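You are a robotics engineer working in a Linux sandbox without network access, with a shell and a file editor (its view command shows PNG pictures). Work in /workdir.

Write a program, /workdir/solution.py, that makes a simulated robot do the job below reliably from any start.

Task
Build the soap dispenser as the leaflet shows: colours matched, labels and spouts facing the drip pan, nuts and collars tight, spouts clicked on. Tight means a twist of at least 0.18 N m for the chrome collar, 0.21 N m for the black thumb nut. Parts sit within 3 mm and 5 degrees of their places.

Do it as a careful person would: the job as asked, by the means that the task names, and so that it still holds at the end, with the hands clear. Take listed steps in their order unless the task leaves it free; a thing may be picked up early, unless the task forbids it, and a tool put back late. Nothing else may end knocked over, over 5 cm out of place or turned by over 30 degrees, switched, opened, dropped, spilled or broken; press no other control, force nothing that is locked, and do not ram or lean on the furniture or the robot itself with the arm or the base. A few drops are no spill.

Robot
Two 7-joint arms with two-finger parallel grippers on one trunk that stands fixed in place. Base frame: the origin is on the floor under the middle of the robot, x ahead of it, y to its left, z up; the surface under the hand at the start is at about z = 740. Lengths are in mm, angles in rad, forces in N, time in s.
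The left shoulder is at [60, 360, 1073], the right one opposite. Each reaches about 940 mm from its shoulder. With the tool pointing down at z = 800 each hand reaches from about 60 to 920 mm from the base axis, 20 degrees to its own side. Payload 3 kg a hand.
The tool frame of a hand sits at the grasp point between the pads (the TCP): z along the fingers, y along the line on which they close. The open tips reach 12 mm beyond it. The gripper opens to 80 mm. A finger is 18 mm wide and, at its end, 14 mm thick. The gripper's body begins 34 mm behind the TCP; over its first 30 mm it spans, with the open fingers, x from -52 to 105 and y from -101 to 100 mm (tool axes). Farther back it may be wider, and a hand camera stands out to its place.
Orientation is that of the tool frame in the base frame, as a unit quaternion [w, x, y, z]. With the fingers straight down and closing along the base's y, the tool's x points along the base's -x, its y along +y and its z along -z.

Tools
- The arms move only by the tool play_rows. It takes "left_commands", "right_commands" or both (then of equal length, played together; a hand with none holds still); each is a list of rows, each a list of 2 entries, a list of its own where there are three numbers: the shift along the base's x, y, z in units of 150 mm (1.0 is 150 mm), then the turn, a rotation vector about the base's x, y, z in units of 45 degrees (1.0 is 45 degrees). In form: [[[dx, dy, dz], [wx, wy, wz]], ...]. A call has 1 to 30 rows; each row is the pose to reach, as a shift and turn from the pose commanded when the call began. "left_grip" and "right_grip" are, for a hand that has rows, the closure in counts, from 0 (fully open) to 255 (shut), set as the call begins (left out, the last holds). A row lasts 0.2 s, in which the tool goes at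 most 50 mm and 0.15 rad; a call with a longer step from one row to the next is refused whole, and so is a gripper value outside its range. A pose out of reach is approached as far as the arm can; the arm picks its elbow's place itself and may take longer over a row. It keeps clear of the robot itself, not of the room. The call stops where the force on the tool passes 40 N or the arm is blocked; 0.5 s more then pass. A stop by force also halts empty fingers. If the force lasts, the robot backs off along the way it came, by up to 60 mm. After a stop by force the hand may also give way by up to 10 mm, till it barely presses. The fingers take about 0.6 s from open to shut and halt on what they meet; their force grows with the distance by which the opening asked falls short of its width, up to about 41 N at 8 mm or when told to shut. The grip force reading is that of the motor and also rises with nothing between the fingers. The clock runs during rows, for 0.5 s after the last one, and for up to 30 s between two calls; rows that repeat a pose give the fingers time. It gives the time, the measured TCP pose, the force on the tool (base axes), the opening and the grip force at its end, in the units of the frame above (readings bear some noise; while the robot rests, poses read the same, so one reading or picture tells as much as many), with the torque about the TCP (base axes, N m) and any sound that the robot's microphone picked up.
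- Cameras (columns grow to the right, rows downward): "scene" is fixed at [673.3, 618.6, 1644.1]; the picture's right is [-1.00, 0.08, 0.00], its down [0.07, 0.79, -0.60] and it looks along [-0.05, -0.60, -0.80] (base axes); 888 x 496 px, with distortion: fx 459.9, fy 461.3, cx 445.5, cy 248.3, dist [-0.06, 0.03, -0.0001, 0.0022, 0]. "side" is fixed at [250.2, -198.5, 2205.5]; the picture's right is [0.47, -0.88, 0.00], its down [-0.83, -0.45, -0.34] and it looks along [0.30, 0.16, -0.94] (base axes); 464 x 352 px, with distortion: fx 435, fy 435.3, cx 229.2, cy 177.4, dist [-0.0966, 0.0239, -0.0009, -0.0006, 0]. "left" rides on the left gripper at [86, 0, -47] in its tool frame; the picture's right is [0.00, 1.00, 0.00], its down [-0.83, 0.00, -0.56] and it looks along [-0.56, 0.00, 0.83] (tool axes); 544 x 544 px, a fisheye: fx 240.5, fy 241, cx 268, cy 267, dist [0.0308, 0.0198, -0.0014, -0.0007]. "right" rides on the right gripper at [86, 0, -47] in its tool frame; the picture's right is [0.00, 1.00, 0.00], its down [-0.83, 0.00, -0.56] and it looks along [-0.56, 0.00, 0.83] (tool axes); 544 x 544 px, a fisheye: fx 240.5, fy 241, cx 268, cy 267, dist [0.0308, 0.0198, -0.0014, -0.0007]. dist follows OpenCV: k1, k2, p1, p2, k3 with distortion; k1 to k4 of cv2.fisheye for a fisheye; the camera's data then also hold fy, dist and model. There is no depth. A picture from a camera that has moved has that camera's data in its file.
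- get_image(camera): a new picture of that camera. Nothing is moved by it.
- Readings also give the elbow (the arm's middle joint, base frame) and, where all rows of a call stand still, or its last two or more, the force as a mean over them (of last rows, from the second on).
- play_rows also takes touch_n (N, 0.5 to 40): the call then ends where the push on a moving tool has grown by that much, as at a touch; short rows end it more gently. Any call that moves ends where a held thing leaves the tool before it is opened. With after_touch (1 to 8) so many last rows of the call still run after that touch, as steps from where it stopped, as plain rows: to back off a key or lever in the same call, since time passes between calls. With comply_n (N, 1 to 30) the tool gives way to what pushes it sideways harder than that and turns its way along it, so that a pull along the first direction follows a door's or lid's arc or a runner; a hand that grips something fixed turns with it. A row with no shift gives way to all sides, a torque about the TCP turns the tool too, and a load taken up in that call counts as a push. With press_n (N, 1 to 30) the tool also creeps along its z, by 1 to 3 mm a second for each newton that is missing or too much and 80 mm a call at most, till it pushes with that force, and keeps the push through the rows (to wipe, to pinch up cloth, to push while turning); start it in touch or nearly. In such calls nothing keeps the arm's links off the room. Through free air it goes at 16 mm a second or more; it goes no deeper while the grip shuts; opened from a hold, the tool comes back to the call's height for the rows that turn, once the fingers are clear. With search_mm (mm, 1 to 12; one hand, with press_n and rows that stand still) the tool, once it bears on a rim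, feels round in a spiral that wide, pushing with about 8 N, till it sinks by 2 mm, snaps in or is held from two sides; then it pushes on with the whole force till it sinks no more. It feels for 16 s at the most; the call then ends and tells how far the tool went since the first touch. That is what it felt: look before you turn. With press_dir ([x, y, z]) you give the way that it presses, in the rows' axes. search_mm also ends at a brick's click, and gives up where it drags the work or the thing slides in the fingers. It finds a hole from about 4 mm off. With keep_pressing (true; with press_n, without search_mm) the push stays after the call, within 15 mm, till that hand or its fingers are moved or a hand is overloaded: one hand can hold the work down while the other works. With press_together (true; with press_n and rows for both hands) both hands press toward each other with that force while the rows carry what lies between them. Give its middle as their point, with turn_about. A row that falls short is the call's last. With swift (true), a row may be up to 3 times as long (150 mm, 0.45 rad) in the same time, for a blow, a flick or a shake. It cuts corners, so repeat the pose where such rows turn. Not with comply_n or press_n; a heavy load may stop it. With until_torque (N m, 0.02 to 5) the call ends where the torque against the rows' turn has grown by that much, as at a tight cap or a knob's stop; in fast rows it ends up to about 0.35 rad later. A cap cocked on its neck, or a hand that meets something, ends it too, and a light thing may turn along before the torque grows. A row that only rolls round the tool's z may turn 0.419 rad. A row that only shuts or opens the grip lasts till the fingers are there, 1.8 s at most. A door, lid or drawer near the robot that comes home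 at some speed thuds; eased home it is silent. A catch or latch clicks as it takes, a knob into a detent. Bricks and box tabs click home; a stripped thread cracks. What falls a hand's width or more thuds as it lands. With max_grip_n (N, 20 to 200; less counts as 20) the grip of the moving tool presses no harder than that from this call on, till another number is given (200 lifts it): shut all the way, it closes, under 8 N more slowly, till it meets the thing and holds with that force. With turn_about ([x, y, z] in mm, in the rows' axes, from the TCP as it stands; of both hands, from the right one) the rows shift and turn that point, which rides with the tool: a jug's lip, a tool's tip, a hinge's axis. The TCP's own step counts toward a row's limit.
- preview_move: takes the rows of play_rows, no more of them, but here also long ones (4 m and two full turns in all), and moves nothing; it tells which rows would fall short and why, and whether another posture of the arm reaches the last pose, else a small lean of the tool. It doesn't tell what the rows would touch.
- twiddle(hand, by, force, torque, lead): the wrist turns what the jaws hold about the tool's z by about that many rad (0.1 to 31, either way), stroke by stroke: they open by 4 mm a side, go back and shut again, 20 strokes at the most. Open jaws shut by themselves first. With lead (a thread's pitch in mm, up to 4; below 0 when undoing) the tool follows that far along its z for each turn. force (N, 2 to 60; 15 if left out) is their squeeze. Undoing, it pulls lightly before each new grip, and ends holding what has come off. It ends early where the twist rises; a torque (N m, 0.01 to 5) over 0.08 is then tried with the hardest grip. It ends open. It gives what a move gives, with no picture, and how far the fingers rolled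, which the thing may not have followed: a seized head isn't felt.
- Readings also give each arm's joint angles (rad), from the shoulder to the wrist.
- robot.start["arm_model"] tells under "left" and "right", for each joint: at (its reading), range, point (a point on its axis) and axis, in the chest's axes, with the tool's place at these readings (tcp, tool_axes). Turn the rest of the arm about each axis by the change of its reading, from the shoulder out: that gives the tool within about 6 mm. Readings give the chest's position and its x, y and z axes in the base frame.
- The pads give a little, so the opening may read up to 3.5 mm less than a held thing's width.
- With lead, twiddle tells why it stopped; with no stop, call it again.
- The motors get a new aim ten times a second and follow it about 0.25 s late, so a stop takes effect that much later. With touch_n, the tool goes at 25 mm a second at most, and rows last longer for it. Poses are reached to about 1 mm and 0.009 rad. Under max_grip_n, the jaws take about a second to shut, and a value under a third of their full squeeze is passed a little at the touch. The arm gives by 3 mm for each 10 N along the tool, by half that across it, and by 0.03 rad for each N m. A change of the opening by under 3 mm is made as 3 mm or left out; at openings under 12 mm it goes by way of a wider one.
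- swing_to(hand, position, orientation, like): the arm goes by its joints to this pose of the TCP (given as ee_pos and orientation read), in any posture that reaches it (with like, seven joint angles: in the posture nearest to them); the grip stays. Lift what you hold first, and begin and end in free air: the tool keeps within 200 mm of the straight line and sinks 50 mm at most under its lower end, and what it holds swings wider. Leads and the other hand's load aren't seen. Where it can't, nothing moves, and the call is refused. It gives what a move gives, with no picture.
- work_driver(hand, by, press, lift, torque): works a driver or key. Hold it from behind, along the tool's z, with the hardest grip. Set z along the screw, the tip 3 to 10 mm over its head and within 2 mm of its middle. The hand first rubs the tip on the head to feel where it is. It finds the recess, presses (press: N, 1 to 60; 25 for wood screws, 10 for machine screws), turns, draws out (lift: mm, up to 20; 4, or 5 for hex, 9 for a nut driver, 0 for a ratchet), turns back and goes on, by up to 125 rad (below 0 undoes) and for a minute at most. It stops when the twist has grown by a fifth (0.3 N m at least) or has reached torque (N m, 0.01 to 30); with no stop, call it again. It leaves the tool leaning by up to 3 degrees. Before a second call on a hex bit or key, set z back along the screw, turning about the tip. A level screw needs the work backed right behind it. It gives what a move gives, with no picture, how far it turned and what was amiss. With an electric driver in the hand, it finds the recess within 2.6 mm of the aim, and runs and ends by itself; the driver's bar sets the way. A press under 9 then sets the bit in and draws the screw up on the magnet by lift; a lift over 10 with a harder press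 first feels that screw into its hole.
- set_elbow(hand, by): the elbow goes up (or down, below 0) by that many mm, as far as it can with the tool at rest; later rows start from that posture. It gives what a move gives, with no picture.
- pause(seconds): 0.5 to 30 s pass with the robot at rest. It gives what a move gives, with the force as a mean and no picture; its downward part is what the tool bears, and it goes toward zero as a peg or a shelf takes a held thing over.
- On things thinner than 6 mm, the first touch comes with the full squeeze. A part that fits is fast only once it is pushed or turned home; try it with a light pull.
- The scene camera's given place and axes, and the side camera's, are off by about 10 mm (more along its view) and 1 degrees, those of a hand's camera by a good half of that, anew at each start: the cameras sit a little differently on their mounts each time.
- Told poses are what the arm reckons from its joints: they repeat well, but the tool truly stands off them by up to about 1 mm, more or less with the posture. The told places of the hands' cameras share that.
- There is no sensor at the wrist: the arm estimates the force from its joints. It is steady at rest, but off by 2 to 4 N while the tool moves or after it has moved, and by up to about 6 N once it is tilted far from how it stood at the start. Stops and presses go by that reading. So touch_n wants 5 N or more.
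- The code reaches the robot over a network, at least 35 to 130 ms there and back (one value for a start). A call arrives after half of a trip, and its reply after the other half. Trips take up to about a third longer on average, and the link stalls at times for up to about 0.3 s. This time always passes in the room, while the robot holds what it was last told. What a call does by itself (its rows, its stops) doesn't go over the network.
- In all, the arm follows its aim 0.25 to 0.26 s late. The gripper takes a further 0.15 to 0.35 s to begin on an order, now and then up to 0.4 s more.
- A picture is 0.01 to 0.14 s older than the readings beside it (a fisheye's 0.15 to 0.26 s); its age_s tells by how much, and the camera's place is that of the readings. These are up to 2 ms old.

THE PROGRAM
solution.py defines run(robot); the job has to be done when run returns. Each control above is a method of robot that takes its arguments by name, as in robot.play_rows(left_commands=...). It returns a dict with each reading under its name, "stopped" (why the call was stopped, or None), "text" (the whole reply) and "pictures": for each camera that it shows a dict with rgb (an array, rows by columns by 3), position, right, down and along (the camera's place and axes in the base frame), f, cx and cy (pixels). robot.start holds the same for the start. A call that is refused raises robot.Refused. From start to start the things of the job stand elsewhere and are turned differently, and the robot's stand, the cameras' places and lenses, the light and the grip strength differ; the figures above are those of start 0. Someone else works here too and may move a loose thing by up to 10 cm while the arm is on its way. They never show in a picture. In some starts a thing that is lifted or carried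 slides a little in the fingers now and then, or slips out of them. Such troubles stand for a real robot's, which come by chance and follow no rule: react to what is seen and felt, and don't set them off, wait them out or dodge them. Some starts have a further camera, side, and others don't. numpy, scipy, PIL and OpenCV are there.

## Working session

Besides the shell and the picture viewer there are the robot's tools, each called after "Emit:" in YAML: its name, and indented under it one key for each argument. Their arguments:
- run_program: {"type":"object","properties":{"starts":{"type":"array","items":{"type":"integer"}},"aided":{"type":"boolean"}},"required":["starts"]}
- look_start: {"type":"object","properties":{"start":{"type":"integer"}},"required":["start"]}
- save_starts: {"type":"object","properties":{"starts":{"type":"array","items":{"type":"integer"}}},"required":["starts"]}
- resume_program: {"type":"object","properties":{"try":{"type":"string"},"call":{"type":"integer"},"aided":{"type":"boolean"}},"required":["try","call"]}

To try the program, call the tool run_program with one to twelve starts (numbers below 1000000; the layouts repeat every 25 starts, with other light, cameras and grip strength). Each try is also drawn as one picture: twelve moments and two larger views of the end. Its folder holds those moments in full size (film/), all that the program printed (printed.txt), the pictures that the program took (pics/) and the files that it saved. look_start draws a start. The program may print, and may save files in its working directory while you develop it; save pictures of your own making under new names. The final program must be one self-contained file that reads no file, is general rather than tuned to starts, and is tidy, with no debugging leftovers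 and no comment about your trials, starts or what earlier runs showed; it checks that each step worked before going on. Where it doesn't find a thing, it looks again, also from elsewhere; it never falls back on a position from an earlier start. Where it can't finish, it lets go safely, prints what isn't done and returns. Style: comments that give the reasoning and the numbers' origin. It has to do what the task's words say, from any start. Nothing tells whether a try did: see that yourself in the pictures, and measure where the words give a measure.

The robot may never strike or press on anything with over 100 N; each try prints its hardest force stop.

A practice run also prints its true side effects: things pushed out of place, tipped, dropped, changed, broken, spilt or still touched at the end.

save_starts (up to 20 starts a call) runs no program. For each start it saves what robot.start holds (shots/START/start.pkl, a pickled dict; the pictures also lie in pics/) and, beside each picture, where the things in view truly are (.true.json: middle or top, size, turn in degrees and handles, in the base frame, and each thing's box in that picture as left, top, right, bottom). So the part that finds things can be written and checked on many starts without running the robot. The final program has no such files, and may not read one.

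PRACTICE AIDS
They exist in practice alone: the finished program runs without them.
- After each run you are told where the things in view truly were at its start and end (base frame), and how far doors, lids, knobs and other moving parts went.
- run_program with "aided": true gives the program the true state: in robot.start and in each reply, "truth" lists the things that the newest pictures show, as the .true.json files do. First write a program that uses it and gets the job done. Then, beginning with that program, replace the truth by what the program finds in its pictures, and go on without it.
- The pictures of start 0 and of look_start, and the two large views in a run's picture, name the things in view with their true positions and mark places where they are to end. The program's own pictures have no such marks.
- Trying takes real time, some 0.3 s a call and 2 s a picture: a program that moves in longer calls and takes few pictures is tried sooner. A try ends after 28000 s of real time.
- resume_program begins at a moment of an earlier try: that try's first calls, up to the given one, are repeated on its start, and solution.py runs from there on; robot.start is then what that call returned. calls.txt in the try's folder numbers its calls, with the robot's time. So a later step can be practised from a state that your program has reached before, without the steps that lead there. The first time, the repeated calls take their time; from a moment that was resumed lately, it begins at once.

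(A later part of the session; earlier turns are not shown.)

```bash
cd /workdir && cat src/55_scout.py src/40_arm.py
```

```text
# --------------------------------------------------------------------------------------------
# Getting about, and looking for things.
# --------------------------------------------------------------------------------------------

HIGH = TABLE + 160           # an empty hand travels with its tips over a flask, wherever that is put


class Trouble(Exception):
    """A step did not go as it should. The message tells what was seen or felt."""


class Slip(Trouble):
    def __init__(self):
        super().__init__("it slipped out of the fingers")


class Missing(Trouble):
    """A part was looked for everywhere in vain."""


class Scout:
    """Moves the hands through free air, and keeps the world up to date with their cameras."""

    # For the left hand, from the mat's middle: x, y, height, yaw, lean and its heading. The right
    # hand does the same mirrored. Together they see each spot of the table from several sides.
    SURVEY = ((-75, 130, 212, 0, 0, 0), (-35, 70, 202, -10, 22, 0), (-65, 400, 222, 20, 0, 0),
              (-15, 330, 222, 70, 12, 90), (5, 330, 227, -90, 0, 0), (-75, 130, 187, -90, 25, -90),
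              (-65, 220, 197, -140, 22, 90), (15, 190, 237, -180, 0, 0))

    def __init__(self, robot):
        self.robot, self.readings, self.world = robot, dict(robot.start), World()
        self.arms = [Arm(robot, self.readings, name, robot.start["arm_model"][name]) for name in ("left", "right")]
        self.planner = Planner(self.world, self.arms)
        self.surveys = 0

    def travel(self, arm, T, gap=None, rest=0, again=True):
        if arm.skew > 0.4:
            arm.raise_elbow()
        if self.world.mat.T is None:
            rows = arm.sweep(arm.pose, T)
        elif arm.part:
            # A load is carried low, unless something whose place isn't known may be in its way.
            load = place(arm.hold, arm.part.kind.skin[::len(arm.part.kind.skin) // 200 + 1])
            hanging = -(load @ T[2, :3]).min()
            rows = self.planner.route(arm, T, load, HIGH - 30 + hanging if self.missing() else 0)
        else:
            rows = self.planner.route(arm, T, lowest=HIGH)
        stopped = arm.play(rows + [T] * rest, gap)
        if arm.part and not arm.holding:
            raise Slip()
        if apart(arm.pose, T)[0] > 5:
            if stopped or not again:
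                raise Trouble(f"the {arm.name} hand did not get there ({stopped})")
            # Nothing was in its way, so a joint is at its end. High up, the arm can change its posture.
            arm.line(raised(arm.pose, max(1020 - arm.pose[2, 3], 0)))
            arm.straighten()
            self.travel(arm, T, gap, rest, again=False)

    def park(self, arm):
        """Out of the other arm's way, and clear of the table and the wall."""
        T = tool_at((470, arm.side * 430, 1020))
        if self.world.mat.T is not None:
            T = tool_at((520, 670 if arm.side > 0 else self.world.mat.T[1, 3] - 470, 1030))
        if max(apart(arm.pose, T)) > 5:
            self.travel(arm, T)
        if arm.skew > 0.35:
            arm.straighten()

    def look(self, arm, T=None, gap=None):
        """A picture from where the hand is, or from a pose. A picture is up to 0.26 s old, so the
        hand rests for two rows first."""
        if T is not None:
            self.park(self.arms[arm is self.arms[0]])
            self.travel(arm, T, gap, rest=2)
        arm.view = View(self.robot.get_image(camera=arm.name)["pictures"][arm.name], arm.camera, arm.told, arm.gap)
        return arm.view

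    def survey(self):
        """Pictures of the whole table; each time from somewhat other places."""
        views, (dx, dy, spin) = [], ((0, 0, 0), (-40, -60, 25), (25, 50, -25))[self.surveys % 3]
        self.surveys += 1
        for arm in self.arms:
            for x, y, z, yaw, lean, towards in self.SURVEY:
                T = tool_at(place(self.world.mat.T, (x + dx, arm.side * (y + dy), z)), arm.side * (yaw + spin), leaning(lean, arm.side * towards))
                T = arm.drawn_in(T, 12)
                if arm.reaches(T):
                    views.append(self.look(arm, T, 80))
        return views

    def missing(self):
        return [part for part in self.world.parts
                if part.T is None and part not in (self.world.leaflet, *(arm.part for arm in self.arms))]

    def search_table(self, views, strict=1.0):
        x, y, _ = self.world.mat.T[:3, 3]
        self.world.search(self.missing(), views, (x - 203, y - 570), (x + 262, y + 570), strict)
        self.find_labels(views)

    def find_labels(self, views):
        for part in self.world.known():
            if part.faces is not None:
                self.world.find_label(part, views)

    def begin(self):
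        """Find the mat, learn from it how the cameras sit, and find the kit."""
        world, views = self.world, []
        for x, y, z in ((470, 430, 1020), (560, 250, 1080), (620, 400, 1080)):
            views += [self.look(arm, tool_at((x, arm.side * y, z))) for arm in self.arms]
            if world.find_mat(views) > 0.25:
                break
            world.mat.T = None
        else:
            raise Trouble("the mat is not to be seen")
        views, mat, base, bar = self.survey(), world.mat, world.base, world.bar
        calibrate(views, [mat], lambda thing: Solids(), (30, 20, 12, 8, 5, 4), "teal")
        calibrate(views, [mat], lambda thing: Solids(), (5, 4, 3, 3, 2))
        # The kit comes with the base in the mat's middle and with the bar, the tiles and the pumps
        # in their holders. That is tried first; what isn't seen there is searched for like the rest.
        base.T, bar.T = mat.T @ shift(35, 0, 12), world.holders(bar)[0]
        others = lambda thing: world.solids(thing)
        calibrate(views, [mat, base, bar], others, (5, 4, 4, 3, 3, 2.5, 2, 2))
        for arm in self.arms:
            centre_on_pads(arm.camera, views)
        calibrate(views, [mat, base, bar], others, (4, 3, 2.5, 2, 2), mounts=False)
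        world.find_leaflet(views)
        for part in (base, bar, *world.tiles, *world.pumps):
            for T in world.holders(part) if part.T is None else [part.T]:
                near = world.best_views(part, T, views)
                evidence, T = world.refine(part, T, near, FLAT) if near else (0, T)
                part.T = None
                if evidence > part.kind.seen:
                    part.find(T, near)
                    break
        self.search_table(views)

    def look_round(self, points, count, heights, normals=None, without=None):
        """Pictures of the points from different sides, with the TCP at any of the heights. Points
        with normals are on a face, which may well be hidden from every side."""
        world, centre, choices = self.world, points.mean(0), []
        others, relief = world.solids(without), world.relief()
        for arm in self.arms:
            tools = np.array([arm.drawn_in(tool_at((*centre[:2], z), yaw) @ shift(back, 0, 0), 10)
                              for yaw in range(0, 360, 30) for z in heights for back in (0, 45)])
            room = np.isfinite(self.planner.cost(arm, raised(tools, -15), 70, 90, 15, relief))
            for T in tools[room]:
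                view = arm.view.moved(T)
                sight = view.eye - points
                square_on = 1 if normals is None else np.maximum((unit(sight) * normals).sum(1) - 0.25, 0)
                worth = (view.sees(points) & ~others.hide(points, view.eye, 2)) * square_on / (sight ** 2).sum(1)
                if worth.any():
                    choices.append([worth, unit(view.eye - centre), arm, T])
        if not choices and normals is None:
            raise Trouble("no camera can get a view of it")
        chosen, need = [], np.ones(len(points))
        while choices and len(chosen) < count:
            # What has been seen matters less from then on, and a change of arms takes time.
            best = max(choices, key=lambda c: c[0] @ need * (1 if any(c[2] is d[2] for d in chosen) else 0.7))
            chosen.append(best)
            need[best[0] > 0] *= 0.5
            choices = [c for c in choices if angle_between(c[1], best[1]) > 28]
        return [self.look(arm, T, 80) for _, _, arm, T in sorted(chosen, key=lambda c: (c[2] is not chosen[0][2], c[2].twist(c[3])))]

    def review(self, point, strict=1.0):
        """Look at all that is within reach of a drop or of someone's 10 cm from a point. What is
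        no longer where it was is searched for there, with all else that is missing."""
        world = self.world
        spots = np.array([(point[0] + x, point[1] + y, 0) for x in range(-120, 121, 40) for y in range(-120, 121, 40)], float)
        spots[:, 2] = world.relief().at(spots) + 8
        views = self.look_round(spots[spots[:, 2] > TABLE], 5, (HIGH, HIGH + 45))
        self.confirm([part for part in world.known() if np.linalg.norm((part.middle - point)[:2]) < 120 + part.kind.radius], views)
        world.search([part for part in self.missing() if part.last is not None], views, point[:2] - 200, point[:2] + 200, strict)
        self.find_labels(views)

    def confirm(self, parts, views):
        """Fit parts anew. Those count as lost whose place is well in view and bears no sign of them."""
        world = self.world
        if world.base in parts and world.base.placed:
            evidence, T = world.refine_base(views)
            if evidence > world.base.kind.seen and world.base.off(T) > 1:
                world.move(world.base, T)
        for part in parts:
            near = world.best_views(part, part.T, views)
            if near and part not in (world.base, world.leaflet) and not world.locked(part):
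                evidence, T = world.refine(part, part.T, near, SNUG if part.placed else FLAT)
                if evidence > part.kind.seen:
                    if not part.placed and part.off(T) > 2:
                        part.T, part.views, part.inspected = T, near, False
                elif evidence < (0.4 if part.placed else 0.8) * part.kind.seen and world.witness(part, T, near)[1] > 30:
                    part.lose()

    def measure_hosts(self, part):
        """Measure from several sides where the base stands, and the part on it that this one goes on."""
        world, base = self.world, self.world.base
        points = place(base.T, base.shape.edges[::10, :3])
        views = self.look_round(np.vstack([points, place(part.seat, part.shape.edges[::10, :3])]), 4, (HIGH, HIGH + 45), without=base)
        evidence, T = world.refine_base(views)
        if evidence < base.kind.seen:
            # What stands on the base is left out of the search for it, and then moved with it.
            views = self.survey()
            with world.supposing({other: None for other in world.known() if other.placed}):
                world.search([base], views, points.mean(0)[:2] - 280, points.mean(0)[:2] + 280)
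                T = base.T
            if T is None:
                raise Missing("the base is nowhere to be seen")
        world.move(base, T)
        if part.host is not base and not self.perched(part.host, views):
            world.move(part.host, world.refine(part.host, part.host.T, views, SNUG)[1])

    def perched(self, part, views):
        """Whether this is the pan or the grid, caught on the rim round its place. It then has to be put in anew."""
        T = self.world.refine_perched(part, views) if part in (self.world.pan, self.world.grid) else None
        if T is not None:
            part.T, part.views, part.inspected, part.placed, part.fitted = T, views, True, False, False
        return T is not None

    def find(self, part):
        """Look for a lost part: first round the place where it was, then over the whole table. The
        second time a fainter sign of it will do, as it is looked at closely before it is touched."""
        for strict in (1.0, 0.7):
            if part.T is None and part.last is not None:
                self.review(place(part.last, part.kind.middle), strict)
            if part.T is None:
                self.search_table(self.survey(), strict)
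        if part.T is None:
            raise Missing("it is nowhere to be seen")

    def close_ups(self, part):
        top = place(part.T, part.kind.skin)[:, 2].max()
        return self.look_round(place(part.T, part.shape.edges[::len(part.shape.edges) // 20 + 1, :3]), 3,
                               top + np.array([45, 80, 120, 160]), without=part)

    def inspect(self, part, views=None):
        """How a part leans or lies is only told well enough from close by."""
        views, middle, wide = views or self.close_ups(part), part.middle, 45 + part.kind.radius
        part.last, part.T = part.T, None
        self.world.search([part], views, middle[:2] - wide, middle[:2] + wide, 0.85)
        if part.T is None:
            part.ghosts.append(middle)
            part.lose()
            raise Trouble("it is not where it was")
        part.inspected = len(views) > 1
        self.find_labels(views)

    def look_at_face(self, part, face):
        """A picture of the place where the label is if the part has this pose."""
        points = place(face, part.kind.label.reshape(-1, 3)[::4])
        return self.look_round(points, 1, points[:, 2].mean() + np.array([40, 80, 125]), -face[:3, 0], part)

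    def look_for_label(self, part):
        """Look at the places that have not been seen well, until the label is found."""
        for face in part.T @ part.kind.likes:
            k = np.abs(part.T @ part.kind.likes - face).sum((1, 2)).argmin()      # the pose turns as more is seen
            if part.faces is not None and part.faces[k, 1] < 0.15:
                self.find_labels(self.look_at_face(part, face))


# --------------------------------------------------------------------------------------------
# The arms.
# --------------------------------------------------------------------------------------------

DOWN = turn(Y, 180)          # fingers straight down, the camera on the robot's side
ROW_MM, ROW_DEG, ROWS = 48.0, 8.3, 30      # a little under play_rows' 50 mm and 0.15 rad


def tool_at(position, yaw=0.0, pointing=-Z):
    """A tool pose: turned by yaw about the vertical, then leaned to point the given way."""
    return shift(position) @ swing(-Z, pointing) @ turn(Z, yaw) @ DOWN


def leaning(degrees, towards):
    """The direction that leans from straight down by so much, towards the given heading."""
    a, b = np.radians([degrees, towards])
    return np.array([np.sin(a) * np.cos(b), np.sin(a) * np.sin(b), -np.cos(a)])


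def between(A, B, step=ROW_MM, angle=ROW_DEG):
    """Poses on the straight way from A (left out) to B."""
    distance, degrees = apart(A, B)
    n = max(1, int(np.ceil(max(distance / step, degrees / angle))))
    way = np.r_[B[:3, 3] - A[:3, 3], rotation_vector(B @ inverse(A))]
    return [about(A[:3, 3], screw(way * k / n)) @ A for k in range(1, n + 1)]


class Arm:
    """One arm: what it can reach, and its moves. All arms share the latest readings."""

    # From arm_model: shoulder to elbow and elbow to wrist, the wrist's offset from the tool's
    # axis, how far behind the TCP that is, and the forearm's slant against its own joint axis.
    UPPER, FORE, OFFSET, BEHIND, SLANT = 326.6, 392.8, 88.0, 207.0, 12.1

    def __init__(self, robot, readings, name, model):
        self.robot, self.readings, self.name = robot, readings, name
        self.side = 1 if name == "left" else -1
        self.shoulder = np.add(readings["chest position"], model["point"][1])
        self.last_joint = np.array(model["range"][6])
        self.camera = Camera()
        self.view = None                   # its camera's latest picture
        self.part = self.hold = None       # what it holds, and that part's pose in the tool's frame
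        self.width = 0.0                   # of that part, between the pads
        self.heard = ""                    # the sounds that came with its moves

    def read(self, key):
        return self.readings[f"{self.name}_{key}"]

    @property
    def told(self):
        w, *v = self.read("orientation")
        return pose(self.read("ee_pos"), Rotation.from_quat([*v, w]).as_matrix())

    @property
    def pose(self):
        return self.camera.drift @ self.told

    @property
    def gap(self):
        return self.read("finger_gap")

    @property
    def holding(self):
        """The opening may read 3.5 mm under a held thing's width; empty jaws shut to 0."""
        return max(self.width - 4.5, 0.8) < self.gap < self.width + 2.5 and self.read("finger_force") > 8

    @property
    def clicked(self):
        """Whether a part was heard to click on, and not to come off again."""
        return self.heard.rfind("snap") > self.heard.rfind("pop")

    def twist(self, T):
        """The tool's yaw against the arm's own plane, which the last joint has to make up."""
        x, z = T[..., :3, 0], T[..., :3, 2]
        level = x - (x[..., 2:] / (z[..., 2:] - 1.000001)) * (z - Z)
        out = T[..., :3, 3] - self.BEHIND * z - self.shoulder
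        degrees = np.degrees(np.arctan2(-level[..., 1], -level[..., 0]) - np.arctan2(out[..., 1], out[..., 0]))
        middle = self.side * np.degrees(self.last_joint.mean())
        return middle + wrap(degrees - middle)

    def posture(self, T):
        """For tool poses: mm of reach to spare, degrees to spare at the wrist, the wrist's place."""
        z = T[..., :3, 2]
        out = T[..., :3, 3] - self.BEHIND * z - self.shoulder
        across = out - z * (out * z).sum(-1, keepdims=True)
        wrist = out - self.OFFSET * unit(across)
        span = np.linalg.norm(wrist, axis=-1)
        spare = self.UPPER + self.FORE - span
        cosine = (span ** 2 + self.FORE ** 2 - self.UPPER ** 2) / (2 * span * self.FORE)
        forearm = np.degrees(np.arcsin(wrist[..., 2] / span) - np.arccos(np.clip(cosine, -1, 1))) - self.SLANT
        pitch = np.degrees(np.arctan2(z[..., 2], (z * unit(out * [1, 1, 0])).sum(-1)))
        pitch = np.where(pitch > 0, pitch - 360, pitch)
        lean = np.degrees(np.arccos(np.clip(-z[..., 2], -1, 1)))
        # A lean is partly made by the forearm's roll, which uses up some of the last joint's range.
        half = np.degrees(np.ptp(self.last_joint)) / 2
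        roll = half - np.abs(self.twist(T) - self.side * np.degrees(self.last_joint.mean())) - 0.3 * lean
        # The sixth joint lets the tool point up to 33 degrees beyond the forearm.
        return spare, np.minimum(roll, 33 - (pitch - forearm)), wrist + self.shoulder

    def reaches(self, T, spare=2.5):
        """Within 15 degrees of a joint's end the arm starts to give up position for turn."""
        length, degrees, _ = self.posture(T)
        return (length >= spare) & (degrees >= 15)

    def drawn_in(self, T, spare=2.5):
        """The pose, moved towards the shoulder as far as it takes to bring it within reach."""
        for _ in range(3):
            T = shift(unit((self.shoulder - T[:3, 3]) * [1, 1, 0]) * max(spare - self.posture(T)[0], 0)) @ T
        return T

    def sweep(self, A, B, lane=np.inf):
        """Poses from A (left out) to B through free air: the long way round where the wrist needs
        it, and drawn in towards the shoulder where the straight way is out of reach. Between its
        ends, the way keeps to the robot's side of the lane (an x)."""
        twists, length = (self.twist(A), self.twist(B)), np.linalg.norm(B[:3, 3] - A[:3, 3])
        n = max(1, length / ROW_MM, abs(twists[1] - twists[0]) / 20, angle_between(A[:3, 2], B[:3, 2]) / 10)
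        share = np.linspace(0, 1, 4 * int(np.ceil(n)) + 1)
        wanted = min(12, self.posture(A)[0], self.posture(B)[0])
        fine = [A]
        for s in share[1:-1]:
            point = A[:3, 3] * (1 - s) + B[:3, 3] * s
            # It bends into the lane by a radius of 60 mm or more, which the rows cut by 5 mm at most.
            point[0] -= max(point[0] - lane, 0) * np.prod(1 - np.exp(-length / 25 * np.array([s, 1 - s])))
            T = tool_at(point, 0, A[:3, 2] * (1 - s) + B[:3, 2] * s)
            fine.append(self.drawn_in(T @ turn(Z, self.twist(T) - twists[0] * (1 - s) - twists[1] * s), wanted))
        return self.pace(fine + [B])

    @staticmethod
    def pace(fine):
        """Rows as long as are allowed, evenly along a finely given way."""
        steps = [apart(A, B) for A, B in zip(fine, fine[1:])]
        time = np.cumsum([0] + [max(d / ROW_MM, a / ROW_DEG, 1e-9) for d, a in steps])
        rows = []
        for t in np.linspace(0, time[-1], int(np.ceil(time[-1])) + 1)[1:]:
            k = min(np.searchsorted(time, t), len(time) - 1)
            A, B = fine[k - 1], fine[k]
            way = np.r_[B[:3, 3] - A[:3, 3], rotation_vector(B @ inverse(A))]
            rows.append(about(A[:3, 3], screw(way * (t - time[k - 1]) / (time[k] - time[k - 1]))) @ A)
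        return rows

    def play(self, poses, gap=None, **options):
        """Go through the poses. Returns why the arm stopped, or None. The rows are reckoned from the
        measured pose, which takes out what the arm fell short by; under load its aim stays ahead.
        No pose is asked for that is out of reach: it could pull the elbow through straight."""
        origin, poses = self.pose, [self.drawn_in(T, 0.5) for T in poses]
        for first in range(0, len(poses), ROWS):
            batch = poses[first:first + ROWS]
            rows = [[((T[:3, 3] - origin[:3, 3]) / 150).tolist(),
                     (rotation_vector(T @ inverse(origin)) / (np.pi / 4)).tolist()] for T in batch]
            if gap is not None:
                options[self.name + "_grip"] = int(round(255 * (1 - gap / 80)))
            reply = self.robot.play_rows(**{self.name + "_commands": rows}, **options)
            self.readings.update(reply)
            self.heard += reply.get("heard") or ""
            if reply["stopped"]:
                return reply["stopped"]
            origin = batch[-1]
        return None

    def line(self, T, step=ROW_MM, rest=0, **options):
        return self.play(between(self.pose, T, step) + [T] * rest, **options)

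    def roll(self, degrees, step, pitch, **options):
        """Turn clockwise about the vertical, sinking with a thread. No error in the pose is taken
        out: against a part that is held, that would drag the base along."""
        start, angles = self.pose, np.linspace(0, degrees, int(np.ceil(abs(degrees) / step)) + 1)[1:]
        return self.play([shift(0, 0, -pitch * a / 360) @ about(start[:3, 3], turn(Z, -a)) @ start for a in angles], **options)

    def grip(self, gap, **options):
        """A jolt as a finger touches something can stop the call, and the fingers with it: they are then sent on."""
        if self.play([self.pose], gap=gap, **options):
            self.play([self.pose], gap=gap, **options)

    def feel(self):
        """Press down and feel round in a spiral. Returns whether what is held sank into its place."""
        return "sank" in (self.play([self.pose] * 3, press_n=8, search_mm=3, press_dir=[0, 0, -1]) or "")

    @property
    def skew(self):
        """How far the upper arm is rolled (rad). posture() takes the elbow to be straight up, at 0."""
        return abs(self.read("joint angles")[2])

    def raise_elbow(self):
        """The arm's own choice lets the elbow wander off in the course of many moves, and the
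        forearm could then lean on the wall. This brings it most of the way up, the tool at rest."""
        with contextlib.suppress(self.robot.Refused):
            self.readings.update(self.robot.set_elbow(hand=self.name, by=300))

    def straighten(self):
        """Take the posture with the elbow straight up. The tool strays meanwhile, so this needs free air."""
        pose = dict(position=self.read("ee_pos"), orientation=self.read("orientation"))
        self.readings.update(self.robot.swing_to(hand=self.name, like=[-0.6, 0.1, 0, 2.1, 0, 1, -0.6], **pose))
```

```bash
cd /workdir && cat dev/77_drop.py | head -60; for s in 127 128 129 131 135 138 139 142; do echo == $s; grep -n 'PRINT' runs/025_start$s/log.txt | cut -c1-170 | head -20; done
```

```text
# ---- drop test: the gripper is opened on the way, to practise what follows a slip
LIMIT = 1500
RNG = np.random.default_rng(int(time.time() * 1000) % 100000)
DROP = dict(due=None, had=set(), open=[])
def tr(p):
    t = [t for t in REC.truth if p.kind.name in t['name'] and (p.tone not in POCKETS or p.tone in t['name'])]
    t.sort(key=lambda t: np.linalg.norm(t['centre'] - place(p.T if p.T is not None else p.last, p.kind.middle)))
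    return 'truth ' + ' / '.join(f1(t['centre']) + ' t%s' % t.get('tilt') for t in t[:3])
_pick, _play = Job.pick, Arm.play
def pick(j, part, move):
    _pick(j, part, move)
    if part not in DROP['had'] and RNG.random() < {'pump': 1, 'flask': 0.5, 'tile': 0.5}.get(part.kind.name, 0): DROP['due'] = part
def play(arm, poses, gap=None, **k):
    if arm.part is not None and DROP['due'] is arm.part and len(poses) > 2:
        DROP['due'] = None; DROP['had'].add(arm.part); n = min(RNG.integers(2, 11), len(poses) - 2)
        if n: _play(arm, poses[:n])
        rest = poses[n:n + 2]
        if apart(arm.pose, rest[0])[0] > 48 or apart(arm.pose, rest[0])[1] > 8.3: rest = between(arm.pose, rest[0]) + rest[1:]
        log('EXP DROP', short(arm.part), 'from', f1(arm.origin[:3, 3]), 'at', f1(place(arm.pose @ arm.hold, arm.part.kind.middle)), 'row', n, 'of', len(poses))
        return _play(arm, rest, min(arm.width + 8, 80))
    return _play(arm, poses, gap, **k)
Job.pick, Arm.play = pick, play
def tighten(j, part): part.tight = True; part.thread = 0.0; part.on_host = part.on_host @ shift(0, 0, THREADS[part.kind.name].sink)
Job.tighten = tighten
def build(j):
    w = j.world; j.begin()
    if j.missing(): j.search_table(j.survey())
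    j.find(w.base); w.base.placed = True; order = [p for p in j.steps() if p.kind.name in ('flask', 'pump') or p is w.tiles[1]]; j.make_room = lambda to_come: None; j.rake = lambda *a: None; skipped = set()
    for _ in range(len(order) + 8):
        to_come = [p for p in order if not p.done and p not in skipped and p.host not in skipped]
        if not to_come: break
        p, t0 = to_come[0], REC.t
        try:
            j.bring(p, to_come)
            if p in DROP['had']: log('EXP RESULT', short(p), 'ok' if p.done else 'later', '%.0f s' % (REC.t - t0))
        except Trouble as t:
            skipped.add(p); log('EXP RESULT', short(p), 'FAIL', t, p in DROP['had'], tr(p) if p.last is not None else '')
Job.build = build
_bring, _find = Job.bring, Job.find
def find(j, part):
    if part in DROP['open']: raise Missing('gave up')
    try: _find(j, part)
    except Missing: DROP['open'].append(part); raise
Job.find = find
_next = Job.next_move
def next_move(j, part, *a):
    try: return _next(j, part, *a)
    except Trouble: DROP['open'].append(part); raise
Job.next_move = next_move
== 127
225:189|344 PRINT purple flask: it does not go in
267:221|411 PRINT pump: it slipped out of the fingers
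319:249|484 PRINT pump: it slipped out of the fingers
381:293|578 PRINT pump: it slipped out of the fingers
446:343|687 PRINT pump: it slipped out of the fingers
501:388|785 PRINT Not done: bar, green tile, purple tile, pan, grid, green spout, orange spout, purple spout, nut, nut, collar, collar, collar.
== 128
63:55|119 PRINT orange tile: it slipped out of the fingers
304:221|471 PRINT pump: it slipped out of the fingers
438:305|661 PRINT pump: it slipped out of the fingers
522:374|811 PRINT pump: it slipped out of the fingers
612:433|951 PRINT Not done: bar, green tile, purple tile, pan, grid, green spout, orange spout, purple spout, nut, nut, collar, collar, collar.
== 129
115:92|168 PRINT orange flask: it slipped out of the fingers
158:128|256 PRINT orange flask: the right hand did not get there (stopped in row 19 (right hand): the arm was blocked; the commanded pose is now the measured one)
279:232|445 PRINT orange flask: it does not go in
376:306|592 PRINT pump: it slipped out of the fingers
435:350|680 PRINT pump: it slipped out of the fingers
497:399|787 PRINT pump: it slipped out of the fingers
612:491|970 PRINT Not done: bar, green tile, purple tile, pan, grid, green spout, orange spout, purple spout, nut, nut, collar, collar, collar.
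== 131
97:82|182 PRINT green flask: it slipped out of the fingers
193:153|341 PRINT orange flask: it slipped out of the fingers
242:189|429 PRINT orange flask: the hand met something on its way down
354:275|611 PRINT purple flask: it slipped out of the fingers
453:351|776 PRINT pump: it slipped out of the fingers
500:375|832 PRINT pump: it slipped out of the fingers
590:478|1036 PRINT pump: it is not where it was
651:550|1189 PRINT pump: it is not where it was
730:649|1378 PRINT pump: it is not where it was
== 135
62:54|111 PRINT orange tile: it slipped out of the fingers
121:92|176 PRINT green flask: it slipped out of the fingers
192:140|274 PRINT orange flask: it slipped out of the fingers
271:196|380 PRINT pump: it slipped out of the fingers
351:270|542 PRINT pump: the jaws shut to 0.0 mm, not 8
410:332|674 PRINT pump: it is not where it was
462:391|795 PRINT pump: it is not where it was
510:419|882 PRINT pump: it slipped out of the fingers
548:443|965 PRINT pump: it is not where it was
618:497|1098 PRINT orange flask: it is not where it was
664:546|1212 PRINT orange flask: it is not where it was
747:638|1399 PRINT orange flask: it is not where it was
== 138
82:67|134 PRINT green flask: it slipped out of the fingers
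197:158|347 PRINT orange flask: it slipped out of the fingers
319:252|548 PRINT purple flask: it slipped out of the fingers
380:294|635 PRINT pump: it slipped out of the fingers
438:337|722 PRINT pump: it slipped out of the fingers
541:403|866 PRINT pump: it slipped out of the fingers
574:432|931 PRINT pump: it slipped out of the fingers
625:471|1012 PRINT Not done: bar, green tile, purple tile, pan, grid, green spout, orange spout, purple spout, nut, nut, collar, collar, collar.
== 139
143:114|238 PRINT purple flask: it slipped out of the fingers
202:153|321 PRINT pump: it slipped out of the fingers
389:294|645 PRINT pump: it slipped out of the fingers
462:366|807 PRINT pump: it is not where it was
553:476|1028 PRINT pump: it is not where it was
613:542|1175 PRINT pump: it is not where it was
645:570|1246 PRINT pump: the jaws shut to 0.0 mm, not 8
739:684|1489 PRINT pump: it is not where it was
== 142
84:69|136 PRINT green flask: it slipped out of the fingers
234:182|382 PRINT purple flask: it slipped out of the fingers
291:222|456 PRINT pump: it slipped out of the fingers
355:270|557 PRINT pump: it slipped out of the fingers
420:321|670 PRINT pump: it slipped out of the fingers
469:358|745 PRINT Not done: bar, green tile, purple tile, pan, grid, green spout, orange spout, purple spout, nut, nut, collar, collar, collar.
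```

```bash
cd /workdir && sed -n 195,226p runs/025_start127/log.txt | cut -c1-220; echo ======; sed -n 140,165p runs/025_start129/log.txt | cut -c1-220; echo =====; sed -n 255,280p runs/025_start129/log.txt | cut -c1-220
```

```text
163|300     l play 9 783.9,-134.5,883.5 d 0.4,-1.2,24.4 a0.3 F -1.6,-1.1,1.4 Mz-0.09 j0.454 q1.0,1.2,-0.6,0.4 g22.9/23 4 (left hand): the force on the tool changed by as much as w 
164|302     l play 2 783.1,-130.8,887.1 d -0.4,0.3,0.6 a0.6 F -1.8,-4.4,1.7 Mz-0.11 j0.449 q1.0,1.2,-0.6,0.4 g22.9/23  
165|303     l play 10 783.2,-131.7,883.5 d -0.3,-0.6,24.4 a0.6 F -0.5,-3.1,1.9 Mz-0.14 j0.452 q1.0,1.2,-0.6,0.4 g22.9/23 4 (left hand): the force on the tool changed by as much as w 
166|304     l play 9 783.2,-131.7,883.2 d -0.3,-0.6,24.1 a0.5 F -1.0,-2.0,1.6 Mz-0.13 j0.443 q1.0,1.2,-0.6,0.4 g22.9/23 4 (left hand): the force on the tool changed by as much as w 
167|305     l play 2 781.4,-129.4,886.3 d -0.2,0.6,0.1 a0.4 F -2.5,-4.6,-0.1 Mz-0.11 j0.454 q1.0,1.2,-0.6,0.4 g22.9/23  
168|307     l play 10 781.5,-130.8,883.0 d -0.1,-0.8,23.9 a0.2 F -2.9,-3.9,-1.1 Mz-0.07 j0.454 q1.0,1.2,-0.6,0.4 g22.9/23 4 (left hand): the force on the tool changed by as much as w 
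169|308     l play 8 781.0,-130.4,882.5 d -0.6,-0.4,23.4 a0.0 F -2.2,-4.1,0.5 Mz0.00 j0.450 q1.0,1.2,-0.6,0.4 g22.9/23 4 (left hand): the force on the tool changed by as much as w 
170|309     l play 2 780.4,-129.7,885.4 d 0.7,1.4,-0.1 a0.6 F -1.6,-2.5,1.0 Mz-0.12 j0.461 q1.0,1.2,-0.6,0.3 g22.9/23  
171|310     l play 9 779.8,-130.4,882.3 d 0.1,0.7,23.2 a0.2 F -2.5,-3.0,-1.2 Mz-0.07 j0.450 q1.0,1.2,-0.6,0.3 g22.9/23 4 (left hand): the force on the tool changed by as much as w 
172|312     l play 8 779.7,-130.3,882.4 d -0.0,0.8,23.3 a0.1 F -1.8,-2.8,-0.6 Mz-0.11 j0.454 q1.0,1.2,-0.6,0.3 g22.9/23 3 (left hand): the force on the tool changed by as much as w 
173|312     l play 2 782.1,-131.5,904.1 d 0.5,0.7,-0.5 a0.8 F -0.2,0.8,-0.6 Mz-0.06 j0.454 q1.0,1.2,-0.6,0.3 g22.9/23  
173|312 LET_GO 
174|314 ELBOW left 0.61>0.26 None
175|320     l play 23 956.2,297.4,871.6 d 0.1,0.6,0.4 a0.2 F -2.5,1.2,-2.1 Mz-0.08 j0.166 q-0.1,1.3,0.3,-0.4 g22.9/23  
176|320   fit check_hold pflask e0.74 d 0.4,0.2,-0.0 r 0.1,-0.4,0.1 tru 0.8,-0.1,-0.8 pic 36
176|320   fit check_hold pflask e0.68 d -1.2,-0.0,3.7 r 0.0,1.3,0.0 tru 2.4,0.1,-0.5 pic 36
176|320   fit check_hold pflask e0.39 d -2.7,-0.5,8.0 r -0.3,2.8,-8.9 tru 4.0,0.5,-0.9 pic 36
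176|320   fit check_hold pflask e0.21 d 1.0,-1.3,-0.6 r -0.7,-0.9,-2.8 tru 0.2,1.4,11.7 pic 36
176|320   fit check_hold pflask e0.25 d -1.5,0.1,-1.3 r 0.0,1.2,0.0 tru 2.7,0.0,16.5 pic 36
177|321     l play 1 955.6,296.2,867.5 d -0.5,-0.6,-0.7 a0.5 F -0.3,0.3,-1.9 Mz-0.06 j0.159 q-0.0,1.3,0.3,-0.4 g22.9/23  
178|323     l play 6 957.1,296.5,847.5 d 0.9,-0.3,8.3 a0.1 F -0.6,0.6,-0.4 Mz-0.14 j0.141 q-0.0,1.4,0.3,-0.4 g22.9/23 6 (left hand): the force on the tool changed by as much as w 
179|324     l play 1 956.4,297.4,847.3 d -0.7,0.9,-0.2 a0.0 F 0.1,-1.3,-0.9 Mz-0.03 j0.147 q-0.0,1.4,0.3,-0.4 g35.9/0  
180|326     l play 6 955.7,297.2,912.3 d -0.6,-0.2,-0.0 a0.0 F -1.4,-0.2,-2.1 Mz-0.11 j0.164 q-0.1,1.2,0.3,-0.4 g35.9/0  
180|326 MEASURE_HOSTS pflask
181|332     l play 28 731.6,-69.6,899.6 d 0.6,-0.3,-0.4 a0.3 F -0.8,-0.7,-2.4 Mz0.19 j-2.897 q0.3,1.2,0.8,-0.7 g79.9/0  
183|334 ELBOW left 0.78>0.33 None
184|336     l play 10 730.7,-69.9,899.4 d -0.3,-0.6,-0.6 a0.4 F -2.0,-0.4,-1.2 Mz0.10 j-1.993 q0.5,1.1,0.2,-0.2 g79.9/0  
186|340     l play 13 741.5,-51.9,900.7 d -0.4,-0.0,0.7 a0.2 F -1.8,0.3,-2.1 Mz0.04 j-0.504 q0.5,1.1,0.0,0.0 g79.9/0  
188|344     l play 17 731.4,-69.7,900.0 d 0.4,-0.4,0.0 a0.4 F -2.3,-1.0,-2.1 Mz0.10 j1.541 q0.7,1.1,-0.3,0.2 g79.9/0  
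189|344   base measure_hosts e0.63 d 0.3,0.5 r-0.23 783.9,-60.5 pic 40
189|344 PRINT purple flask: it does not go in
189|344 LET_GO 
======
111|216     l play 15 520.2,669.9,1029.9 d 0.2,-0.1,-0.1 a0.3 F 2.0,0.7,0.2 Mz0.16 j-0.609 q-0.3,0.1,-0.3,0.0 g79.9/0  
112|220     r play 20 620.0,90.9,841.3 d 0.1,-0.1,0.2 a0.2 F -0.4,0.1,0.6 Mz-0.18 j0.887 q0.4,0.9,0.4,-0.4 g79.9/0  
114|222 ELBOW right 0.41>0.29 None
115|227     r play 24 620.1,91.5,840.7 d 0.2,0.5,-0.4 a0.3 F -0.3,0.2,-0.8 Mz0.13 j-1.117 q0.2,0.9,0.6,-0.6 g79.9/0  
117|228 ELBOW right 0.59>0.35 None
118|232     r play 17 619.6,90.6,841.9 d -0.3,-0.4,0.8 a0.3 F -1.1,0.8,-0.5 Mz-0.03 j-2.197 q0.3,0.9,0.5,-0.5 g79.9/0  
119|232 SEARCH inspect 3s oflask 625.0,88.2,771.8 t89 e0.68 tru -1.0,-0.2,0.2
119|232 LABEL gtile 0.0,0.0,0.0,0.0,0.0,0.0,0.0,0.0
119|232 PLAN oflask 625.0,88.2,771.8 t89 aside right lean 40>49 w48/64 to 706.9,-269.7 cost 16.0
120|238 ELBOW right 0.52>0.09 None
121|242     r play 15 595.0,89.8,839.3 d 0.2,-0.5,0.2 a0.2 F -2.0,1.6,-1.5 Mz-0.10 j-1.368 q1.2,0.7,-0.5,-0.9 g64.1/0  
122|242   fit approach oflask e0.72 d -0.1,0.0,0.1 r 0.0,-0.0,0.0 tru -1.0,-0.2,0.1 pic 34
123|243     r play 1 594.5,90.8,831.1 d -0.2,0.5,-0.1 a0.3 F -1.2,0.7,-1.6 Mz-0.08 j-1.353 q1.2,0.8,-0.6,-0.9 g64.1/0  
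124|246     r play 12 595.0,89.6,773.5 d 0.3,-0.7,-0.7 a0.2 F -0.7,2.3,1.1 Mz-0.10 j-1.276 q1.2,0.9,-0.6,-0.9 g64.1/0  
125|247     r play 1 594.8,90.0,773.5 d -0.2,0.4,0.0 a0.1 F -1.1,2.3,0.6 Mz-0.12 j-1.276 q1.2,0.9,-0.6,-0.9 g47.5/34  
126|248     r play 2 594.6,89.8,796.6 d -0.2,-0.2,0.3 a0.2 F -2.2,1.3,-1.8 Mz-0.33 j-1.309 q1.2,0.9,-0.6,-0.9 g47.5/34  
127|249 ELBOW right 0.57>0.27 None
128|256     r play 21 692.9,-227.7,863.4 d -13.4,43.2,4.7 a15.0 F 0.1,0.6,-3.0 Mz-0.22 j-0.665 q-1.0,1.2,1.0,-1.1 g47.5/34 19 (right hand): the arm was blocked; the commanded pose is  
128|256 PRINT orange flask: the right hand did not get there (stopped in row 19 (right hand): the arm was blocked; the commanded pose is now the measured one)
128|256 LET_GO 
129|259 ELBOW right 1.04>0.85 None
130|265     r play 19 595.0,90.3,805.8 d 0.2,0.0,-0.5 a0.1 F -3.7,0.8,0.4 Mz0.03 j-2.255 q1.5,1.1,-0.8,0.4 g47.5/34  
131|265   fit check_hold oflask e0.87 d -0.7,0.1,-0.1 r -0.0,-0.0,-0.0 tru -0.5,-0.3,-0.0 pic 35
131|265   fit check_hold oflask e0.86 d -0.7,0.1,3.8 r -0.1,-0.1,-0.0 tru -0.5,-0.3,-0.0 pic 35
131|265   fit check_hold oflask e0.77 d 0.2,0.0,7.7 r -0.1,-0.2,-0.0 tru -1.4,-0.2,0.1 pic 35
131|265   fit check_hold oflask e0.48 d 0.9,-0.5,6.7 r -0.2,-3.6,-0.3 tru -2.0,0.3,5.1 pic 35
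=====
212|406     r play 2 782.9,-59.7,850.7 d 1.3,-0.5,-1.3 a0.7 F -0.4,-2.0,-2.5 Mz-0.19 j-1.162 q0.4,1.0,0.0,-0.0 g47.2/33  
213|407     r play 6 783.0,-59.6,849.4 d 1.4,-0.4,14.2 a0.8 F -0.5,-3.1,0.6 Mz-0.01 j-1.159 q0.4,1.0,0.0,-0.0 g47.2/33 3 (right hand): the force on the tool changed by as much as  
214|409     r play 5 783.4,-60.0,849.1 d 1.8,-0.8,13.9 a0.3 F 0.6,-1.2,0.2 Mz-0.09 j-1.164 q0.4,1.0,0.0,-0.0 g47.2/33 4 (right hand): the force on the tool changed by as much as  
215|410     r play 2 783.1,-58.3,880.3 d -0.4,2.0,-0.4 a0.7 F -1.0,-0.4,-0.9 Mz-0.08 j-1.169 q0.4,1.0,0.0,-0.0 g47.2/33  
215|410 LET_GO 
216|414     r play 20 682.7,130.6,855.3 d -0.1,0.7,0.1 a0.4 F -1.7,0.4,-0.5 Mz-0.04 j0.621 q0.7,1.1,-0.2,0.2 g47.2/33  
217|414   fit check_hold oflask e0.59 d -0.8,-0.0,-1.2 r -0.0,1.7,0.1 tru 0.1,0.4,-5.4 pic 46
217|414   fit check_hold oflask e0.54 d -0.0,-0.1,-1.4 r -0.1,0.1,0.1 tru -0.7,0.5,-1.2 pic 46
217|414   fit check_hold oflask e0.64 d 0.2,-0.2,1.3 r -0.2,-0.5,0.1 tru -0.9,0.6,0.1 pic 46
217|414   fit check_hold oflask e0.39 d 1.1,-0.0,0.1 r 0.0,-2.3,0.1 tru -1.9,0.4,5.3 pic 46
217|414   fit check_hold oflask e0.37 d 1.9,0.2,2.1 r 0.1,-2.5,-0.0 tru -2.7,0.2,7.3 pic 46
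218|415     r play 1 683.0,129.7,852.6 d 0.2,-0.2,0.4 a0.3 F -2.1,0.5,-1.1 Mz-0.19 j0.628 q0.7,1.1,-0.2,0.2 g47.2/33  
219|417     r play 6 682.7,129.5,837.3 d -0.1,-0.4,14.1 a0.4 F 0.3,0.9,-1.7 Mz0.06 j0.634 q0.7,1.1,-0.2,0.1 g47.2/33 5 (right hand): the force on the tool changed by as much as  
220|418     r play 3 682.7,129.4,837.3 d -0.1,-0.5,14.1 a0.4 F 0.3,1.8,-0.6 Mz0.00 j0.634 q0.7,1.1,-0.2,0.1 g47.2/33 2 (right hand): the force on the tool changed by as much as  
221|419     r play 1 682.7,129.4,837.2 d -0.0,-0.0,-0.1 a0.0 F 0.1,2.1,-1.0 Mz0.00 j0.634 q0.7,1.1,-0.2,0.1 g60.1/0  
222|421     r play 6 682.5,129.1,901.5 d -0.2,-0.3,-0.7 a0.0 F -1.0,2.4,-0.1 Mz-0.13 j0.637 q0.7,1.0,-0.2,0.1 g60.1/0  
222|421 MEASURE_HOSTS oflask
223|426     r play 15 520.7,-527.9,1030.0 d 0.7,1.8,0.0 a0.4 F -2.2,0.8,0.3 Mz-0.09 j-0.276 q0.3,-0.1,-0.6,-0.1 g60.1/0  
224|428 STRAIGHTEN right -0.6,-0.1,0.2,2.3,0.0,1.0,-0.4 None
225|435     l play 28 741.6,-50.4,900.1 d -0.8,0.7,0.1 a0.3 F 1.5,0.1,-2.5 Mz-0.03 j-3.007 q0.4,1.1,0.4,-0.4 g79.9/0  
227|438     l play 10 742.3,-50.9,900.3 d -0.1,0.2,0.3 a0.4 F 1.1,-0.5,0.2 Mz0.09 j-2.009 q0.4,1.1,0.2,-0.2 g79.9/0  
229|441     l play 13 742.2,-51.0,899.5 d -0.2,0.1,-0.5 a0.3 F 0.8,0.9,-2.2 Mz0.14 j-0.487 q0.5,1.1,0.0,-0.0 g79.9/0  
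231|445     l play 17 743.0,-51.3,900.2 d 0.6,-0.2,0.2 a0.2 F -1.2,1.1,-2.8 Mz-0.10 j1.524 q0.6,1.1,-0.2,0.2 g79.9/0  
232|445   base measure_hosts e0.64 d 0.1,0.6 r0.06 783.6,-59.6 pic 50
232|445 PRINT orange flask: it does not go in
232|445 LET_GO 
```

```bash
cd /workdir && cat dev/70_dev.py
```

```text
# ---- development only
import pickle, resource, sys, time, traceback
LOG = open('log.txt', 'w', buffering=1)
class Recorder:
    def __init__(s, robot): s.r, s.start, s.Refused, s.calls, s.truth, s.t, s.npic = robot, robot.start, robot.Refused, [], [], 0, 0
    def __getattr__(s, name):
        def call(**k):
            if s.t > LIMIT: raise RuntimeError('time limit')
            try: r = getattr(s.r, name)(**k)
            except s.Refused as e: s.calls.append((name, k, str(e))); log('REFUSED', str(e)[:200]); raise
            q = dict(r); s.t = r.get('t', s.t)
            if q.get('pictures'):
                q['pictures'] = {c: dict(p, rgb=s.npic) for c, p in q['pictures'].items()}; s.npic += 1
            if r.get('truth') and name == 'get_image': s.truth = r['truth']
            s.calls.append((name, k, q))
            if len(s.calls) % 100 == 0: pickle.dump(dict(start=dict(s.start), calls=s.calls, fits=FITS), open('rec.pkl', 'wb'))
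            return r
        return call
REC, LIMIT = None, 2800
def log(*a): print('%d|%.0f' % (len(REC.calls), REC.t), *a, file=LOG)
def f1(v): return ','.join('%.1f' % x for x in np.ravel(v))
def short(p): return ((p.tone or '')[:1] if p.tone in POCKETS else '') + p.kind.name
def terr(p, T):
    m = place(T, p.kind.middle); c = [np.array(t['centre']) - m for t in REC.truth if p.kind.name in t['name'] and (p.tone not in POCKETS or p.tone in t['name'])]
    return 'tru ' + f1(min(c, key=np.linalg.norm)) if c else ''
def wrap_(cls, name, after=None, before=None):
    f = getattr(cls, name)
    def g(*a, **k):
        caller = sys._getframe(1).f_code.co_name; b = before(caller, *a, **k) if before else None
        r = f(*a, **k)
        if after: after(caller, b, r, *a, **k)
        return r
    setattr(cls, name, g)
def a_refine(caller, b, r, w, p, T, views, doubt, *a, **k):
    if caller not in ('refine_resting', 'caught', 'refine_swivelled', '<dictcomp>'):
        log('  fit', caller, short(p), 'e%.2f' % r[0], 'd', f1(place(r[1], p.kind.middle) - place(T, p.kind.middle)), 'r', f1(np.degrees(rotation_vector(r[1] @ inverse(T)))), terr(p, r[1]), 'pic', REC.npic - 1)
        FITS.append((caller, w.parts.index(p), REC.npic - 1, T, r[1], r[0], [q.T for q in w.parts]))
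FITS = []
wrap_(World, 'refine', a_refine)
wrap_(World, 'refine_swivelled', lambda c, b, r, w, p, T, most, *a: a_refine(c, b, r, w, p, T, *a))
wrap_(World, 'refine_perched', lambda c, b, r, w, p, v: log('PERCHED', short(p), r is not None))
def a_play(caller, b, r, arm, poses, gap=None, **k):
    d = arm.pose[:3, 3] - poses[-1][:3, 3]
    log('   ', arm.name[0], caller, len(poses), f1(arm.pose[:3, 3]), 'd', f1(d), 'a%.1f' % apart(arm.pose, poses[-1])[1], 'F', f1(arm.read('wrist_force')), 'Mz%.2f' % arm.read('ft_torque')[2], 'j%.3f' % arm.read('joint angles')[6], 'q' + f1(np.take(arm.read('joint angles'), (0, 1, 2, 4))), 'g%.1f/%.0f' % (arm.gap, arm.read('finger_force')), (r or '')[15:75], arm.heard[b:])
wrap_(Arm, 'play', a_play, lambda c, arm, *a, **k: len(arm.heard))
def a_plan(caller, b, m, P, p, goal, aside=False, away=()):
    lean = lambda T: angle_between(T[:3, 2], -Z)
    log('PLAN', short(p), f1(p.middle), 't%.0f' % angle_between(p.T[:3, 2], Z), 'aside' * bool(aside), 'None' if m is None else '%s lean %.0f>%.0f w%.0f/%.0f %s cost %.1f' % (m.arm.name, lean(m.start @ m.grasp), lean(m.to @ m.grasp), m.width, m.opening, 'final' if m.final else 'to ' + f1(m.to[:2, 3]), m.cost))
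wrap_(Planner, 'plan', a_plan)
def b_search(caller, w, parts, *a): return list(parts), time.process_time()
def a_search(caller, b, r, w, parts, views, *a):
    log('SEARCH', caller, '%.0fs' % (time.process_time() - b[1]), '; '.join(short(p) + (' None' if p.T is None else ' %s t%.0f e%.2f %s' % (f1(p.middle), angle_between(p.T[:3, 2], Z), w.evidence(p, p.T, w.best_views(p, p.T, views)), terr(p, p.T) if len(b[0]) < 5 else '')) for p in b[0]))
wrap_(World, 'search', a_search, b_search)
wrap_(World, 'find_mat', lambda c, b, r, w, v: log('MAT %.2f' % r, f1(w.mat.T[:2, 3]), heading(w.mat.T[:3, 0])))
wrap_(World, 'find_label', lambda c, b, r, w, f, v: log('LABEL', short(f), 'ok' if f.faces is None else f1(f.faces * 10)))
wrap_(World, 'witness', lambda c, b, r, w, p, *a: c != 'evidence' and log('  witness', short(p), f1(r)))
wrap_(World, 'refine_base', lambda c, b, r, w, v: log('  base', c, 'e%.2f' % r[0], 'd', f1(r[1][:2, 3] - w.base.T[:2, 3]), 'r%.2f' % heading((r[1] @ inverse(w.base.T))[:3, 0]), f1(r[1][:2, 3]), 'pic', REC.npic - 1))
wrap_(World, 'label_shares', lambda c, b, r, w, p, v: c == 'verify' and log('  label', short(p), f1(r * 10)))
wrap_(Planner, 'push', lambda c, b, r, P, arm, p: log('PUSH', short(p), f1(p.middle), r and f1(r[1][:2, 3] - r[0][:2, 3])))
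wrap_(Arm, 'raise_elbow', lambda c, b, r, arm: log('ELBOW', arm.name, '%.2f>%.2f' % (b, arm.skew), arm.readings['stopped']), lambda c, arm: arm.skew)
wrap_(Arm, 'straighten', lambda c, b, r, arm: log('STRAIGHTEN', arm.name, f1(arm.read('joint angles')), arm.readings['stopped']))
for n in ('measure_hosts', 'tighten', 'review', 'inspect', 'look_for_label', 'let_go', 'survey', 'make_room', 'point'):
    if hasattr(Job, n): wrap_(Job, n, None, lambda c, j, *a, n=n, **k: log(n.upper(), short(a[0]) if a and isinstance(a[0], Part) else ''))
wrap_(Job, 'stroke', lambda c, b, r, *a: log("TWIST %.0f %d" % r if r else 'TWIST none'))
_run, _print = run, print
def run(robot):
    global REC, print
    REC = Recorder(robot); t0 = time.time()
    def print(*a, **k):
        if 'file' not in k: log('PRINT', *a); a = ('%d|%.0f' % (len(REC.calls), REC.t), *a)
        _print(*a, **k)
    try: _run(REC)
    except Exception: _print(traceback.format_exc()[-900:]); log(traceback.format_exc())
    finally:
        _print('t %.0f calls %d pics %d wall %.0f cpu %.0f MB %.0f' % (REC.t, len(REC.calls), REC.npic, time.time() - t0, time.process_time(), resource.getrusage(0).ru_maxrss / 1e3))
        pickle.dump(dict(start=dict(robot.start), calls=REC.calls, fits=FITS), open('rec.pkl', 'wb'))
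```

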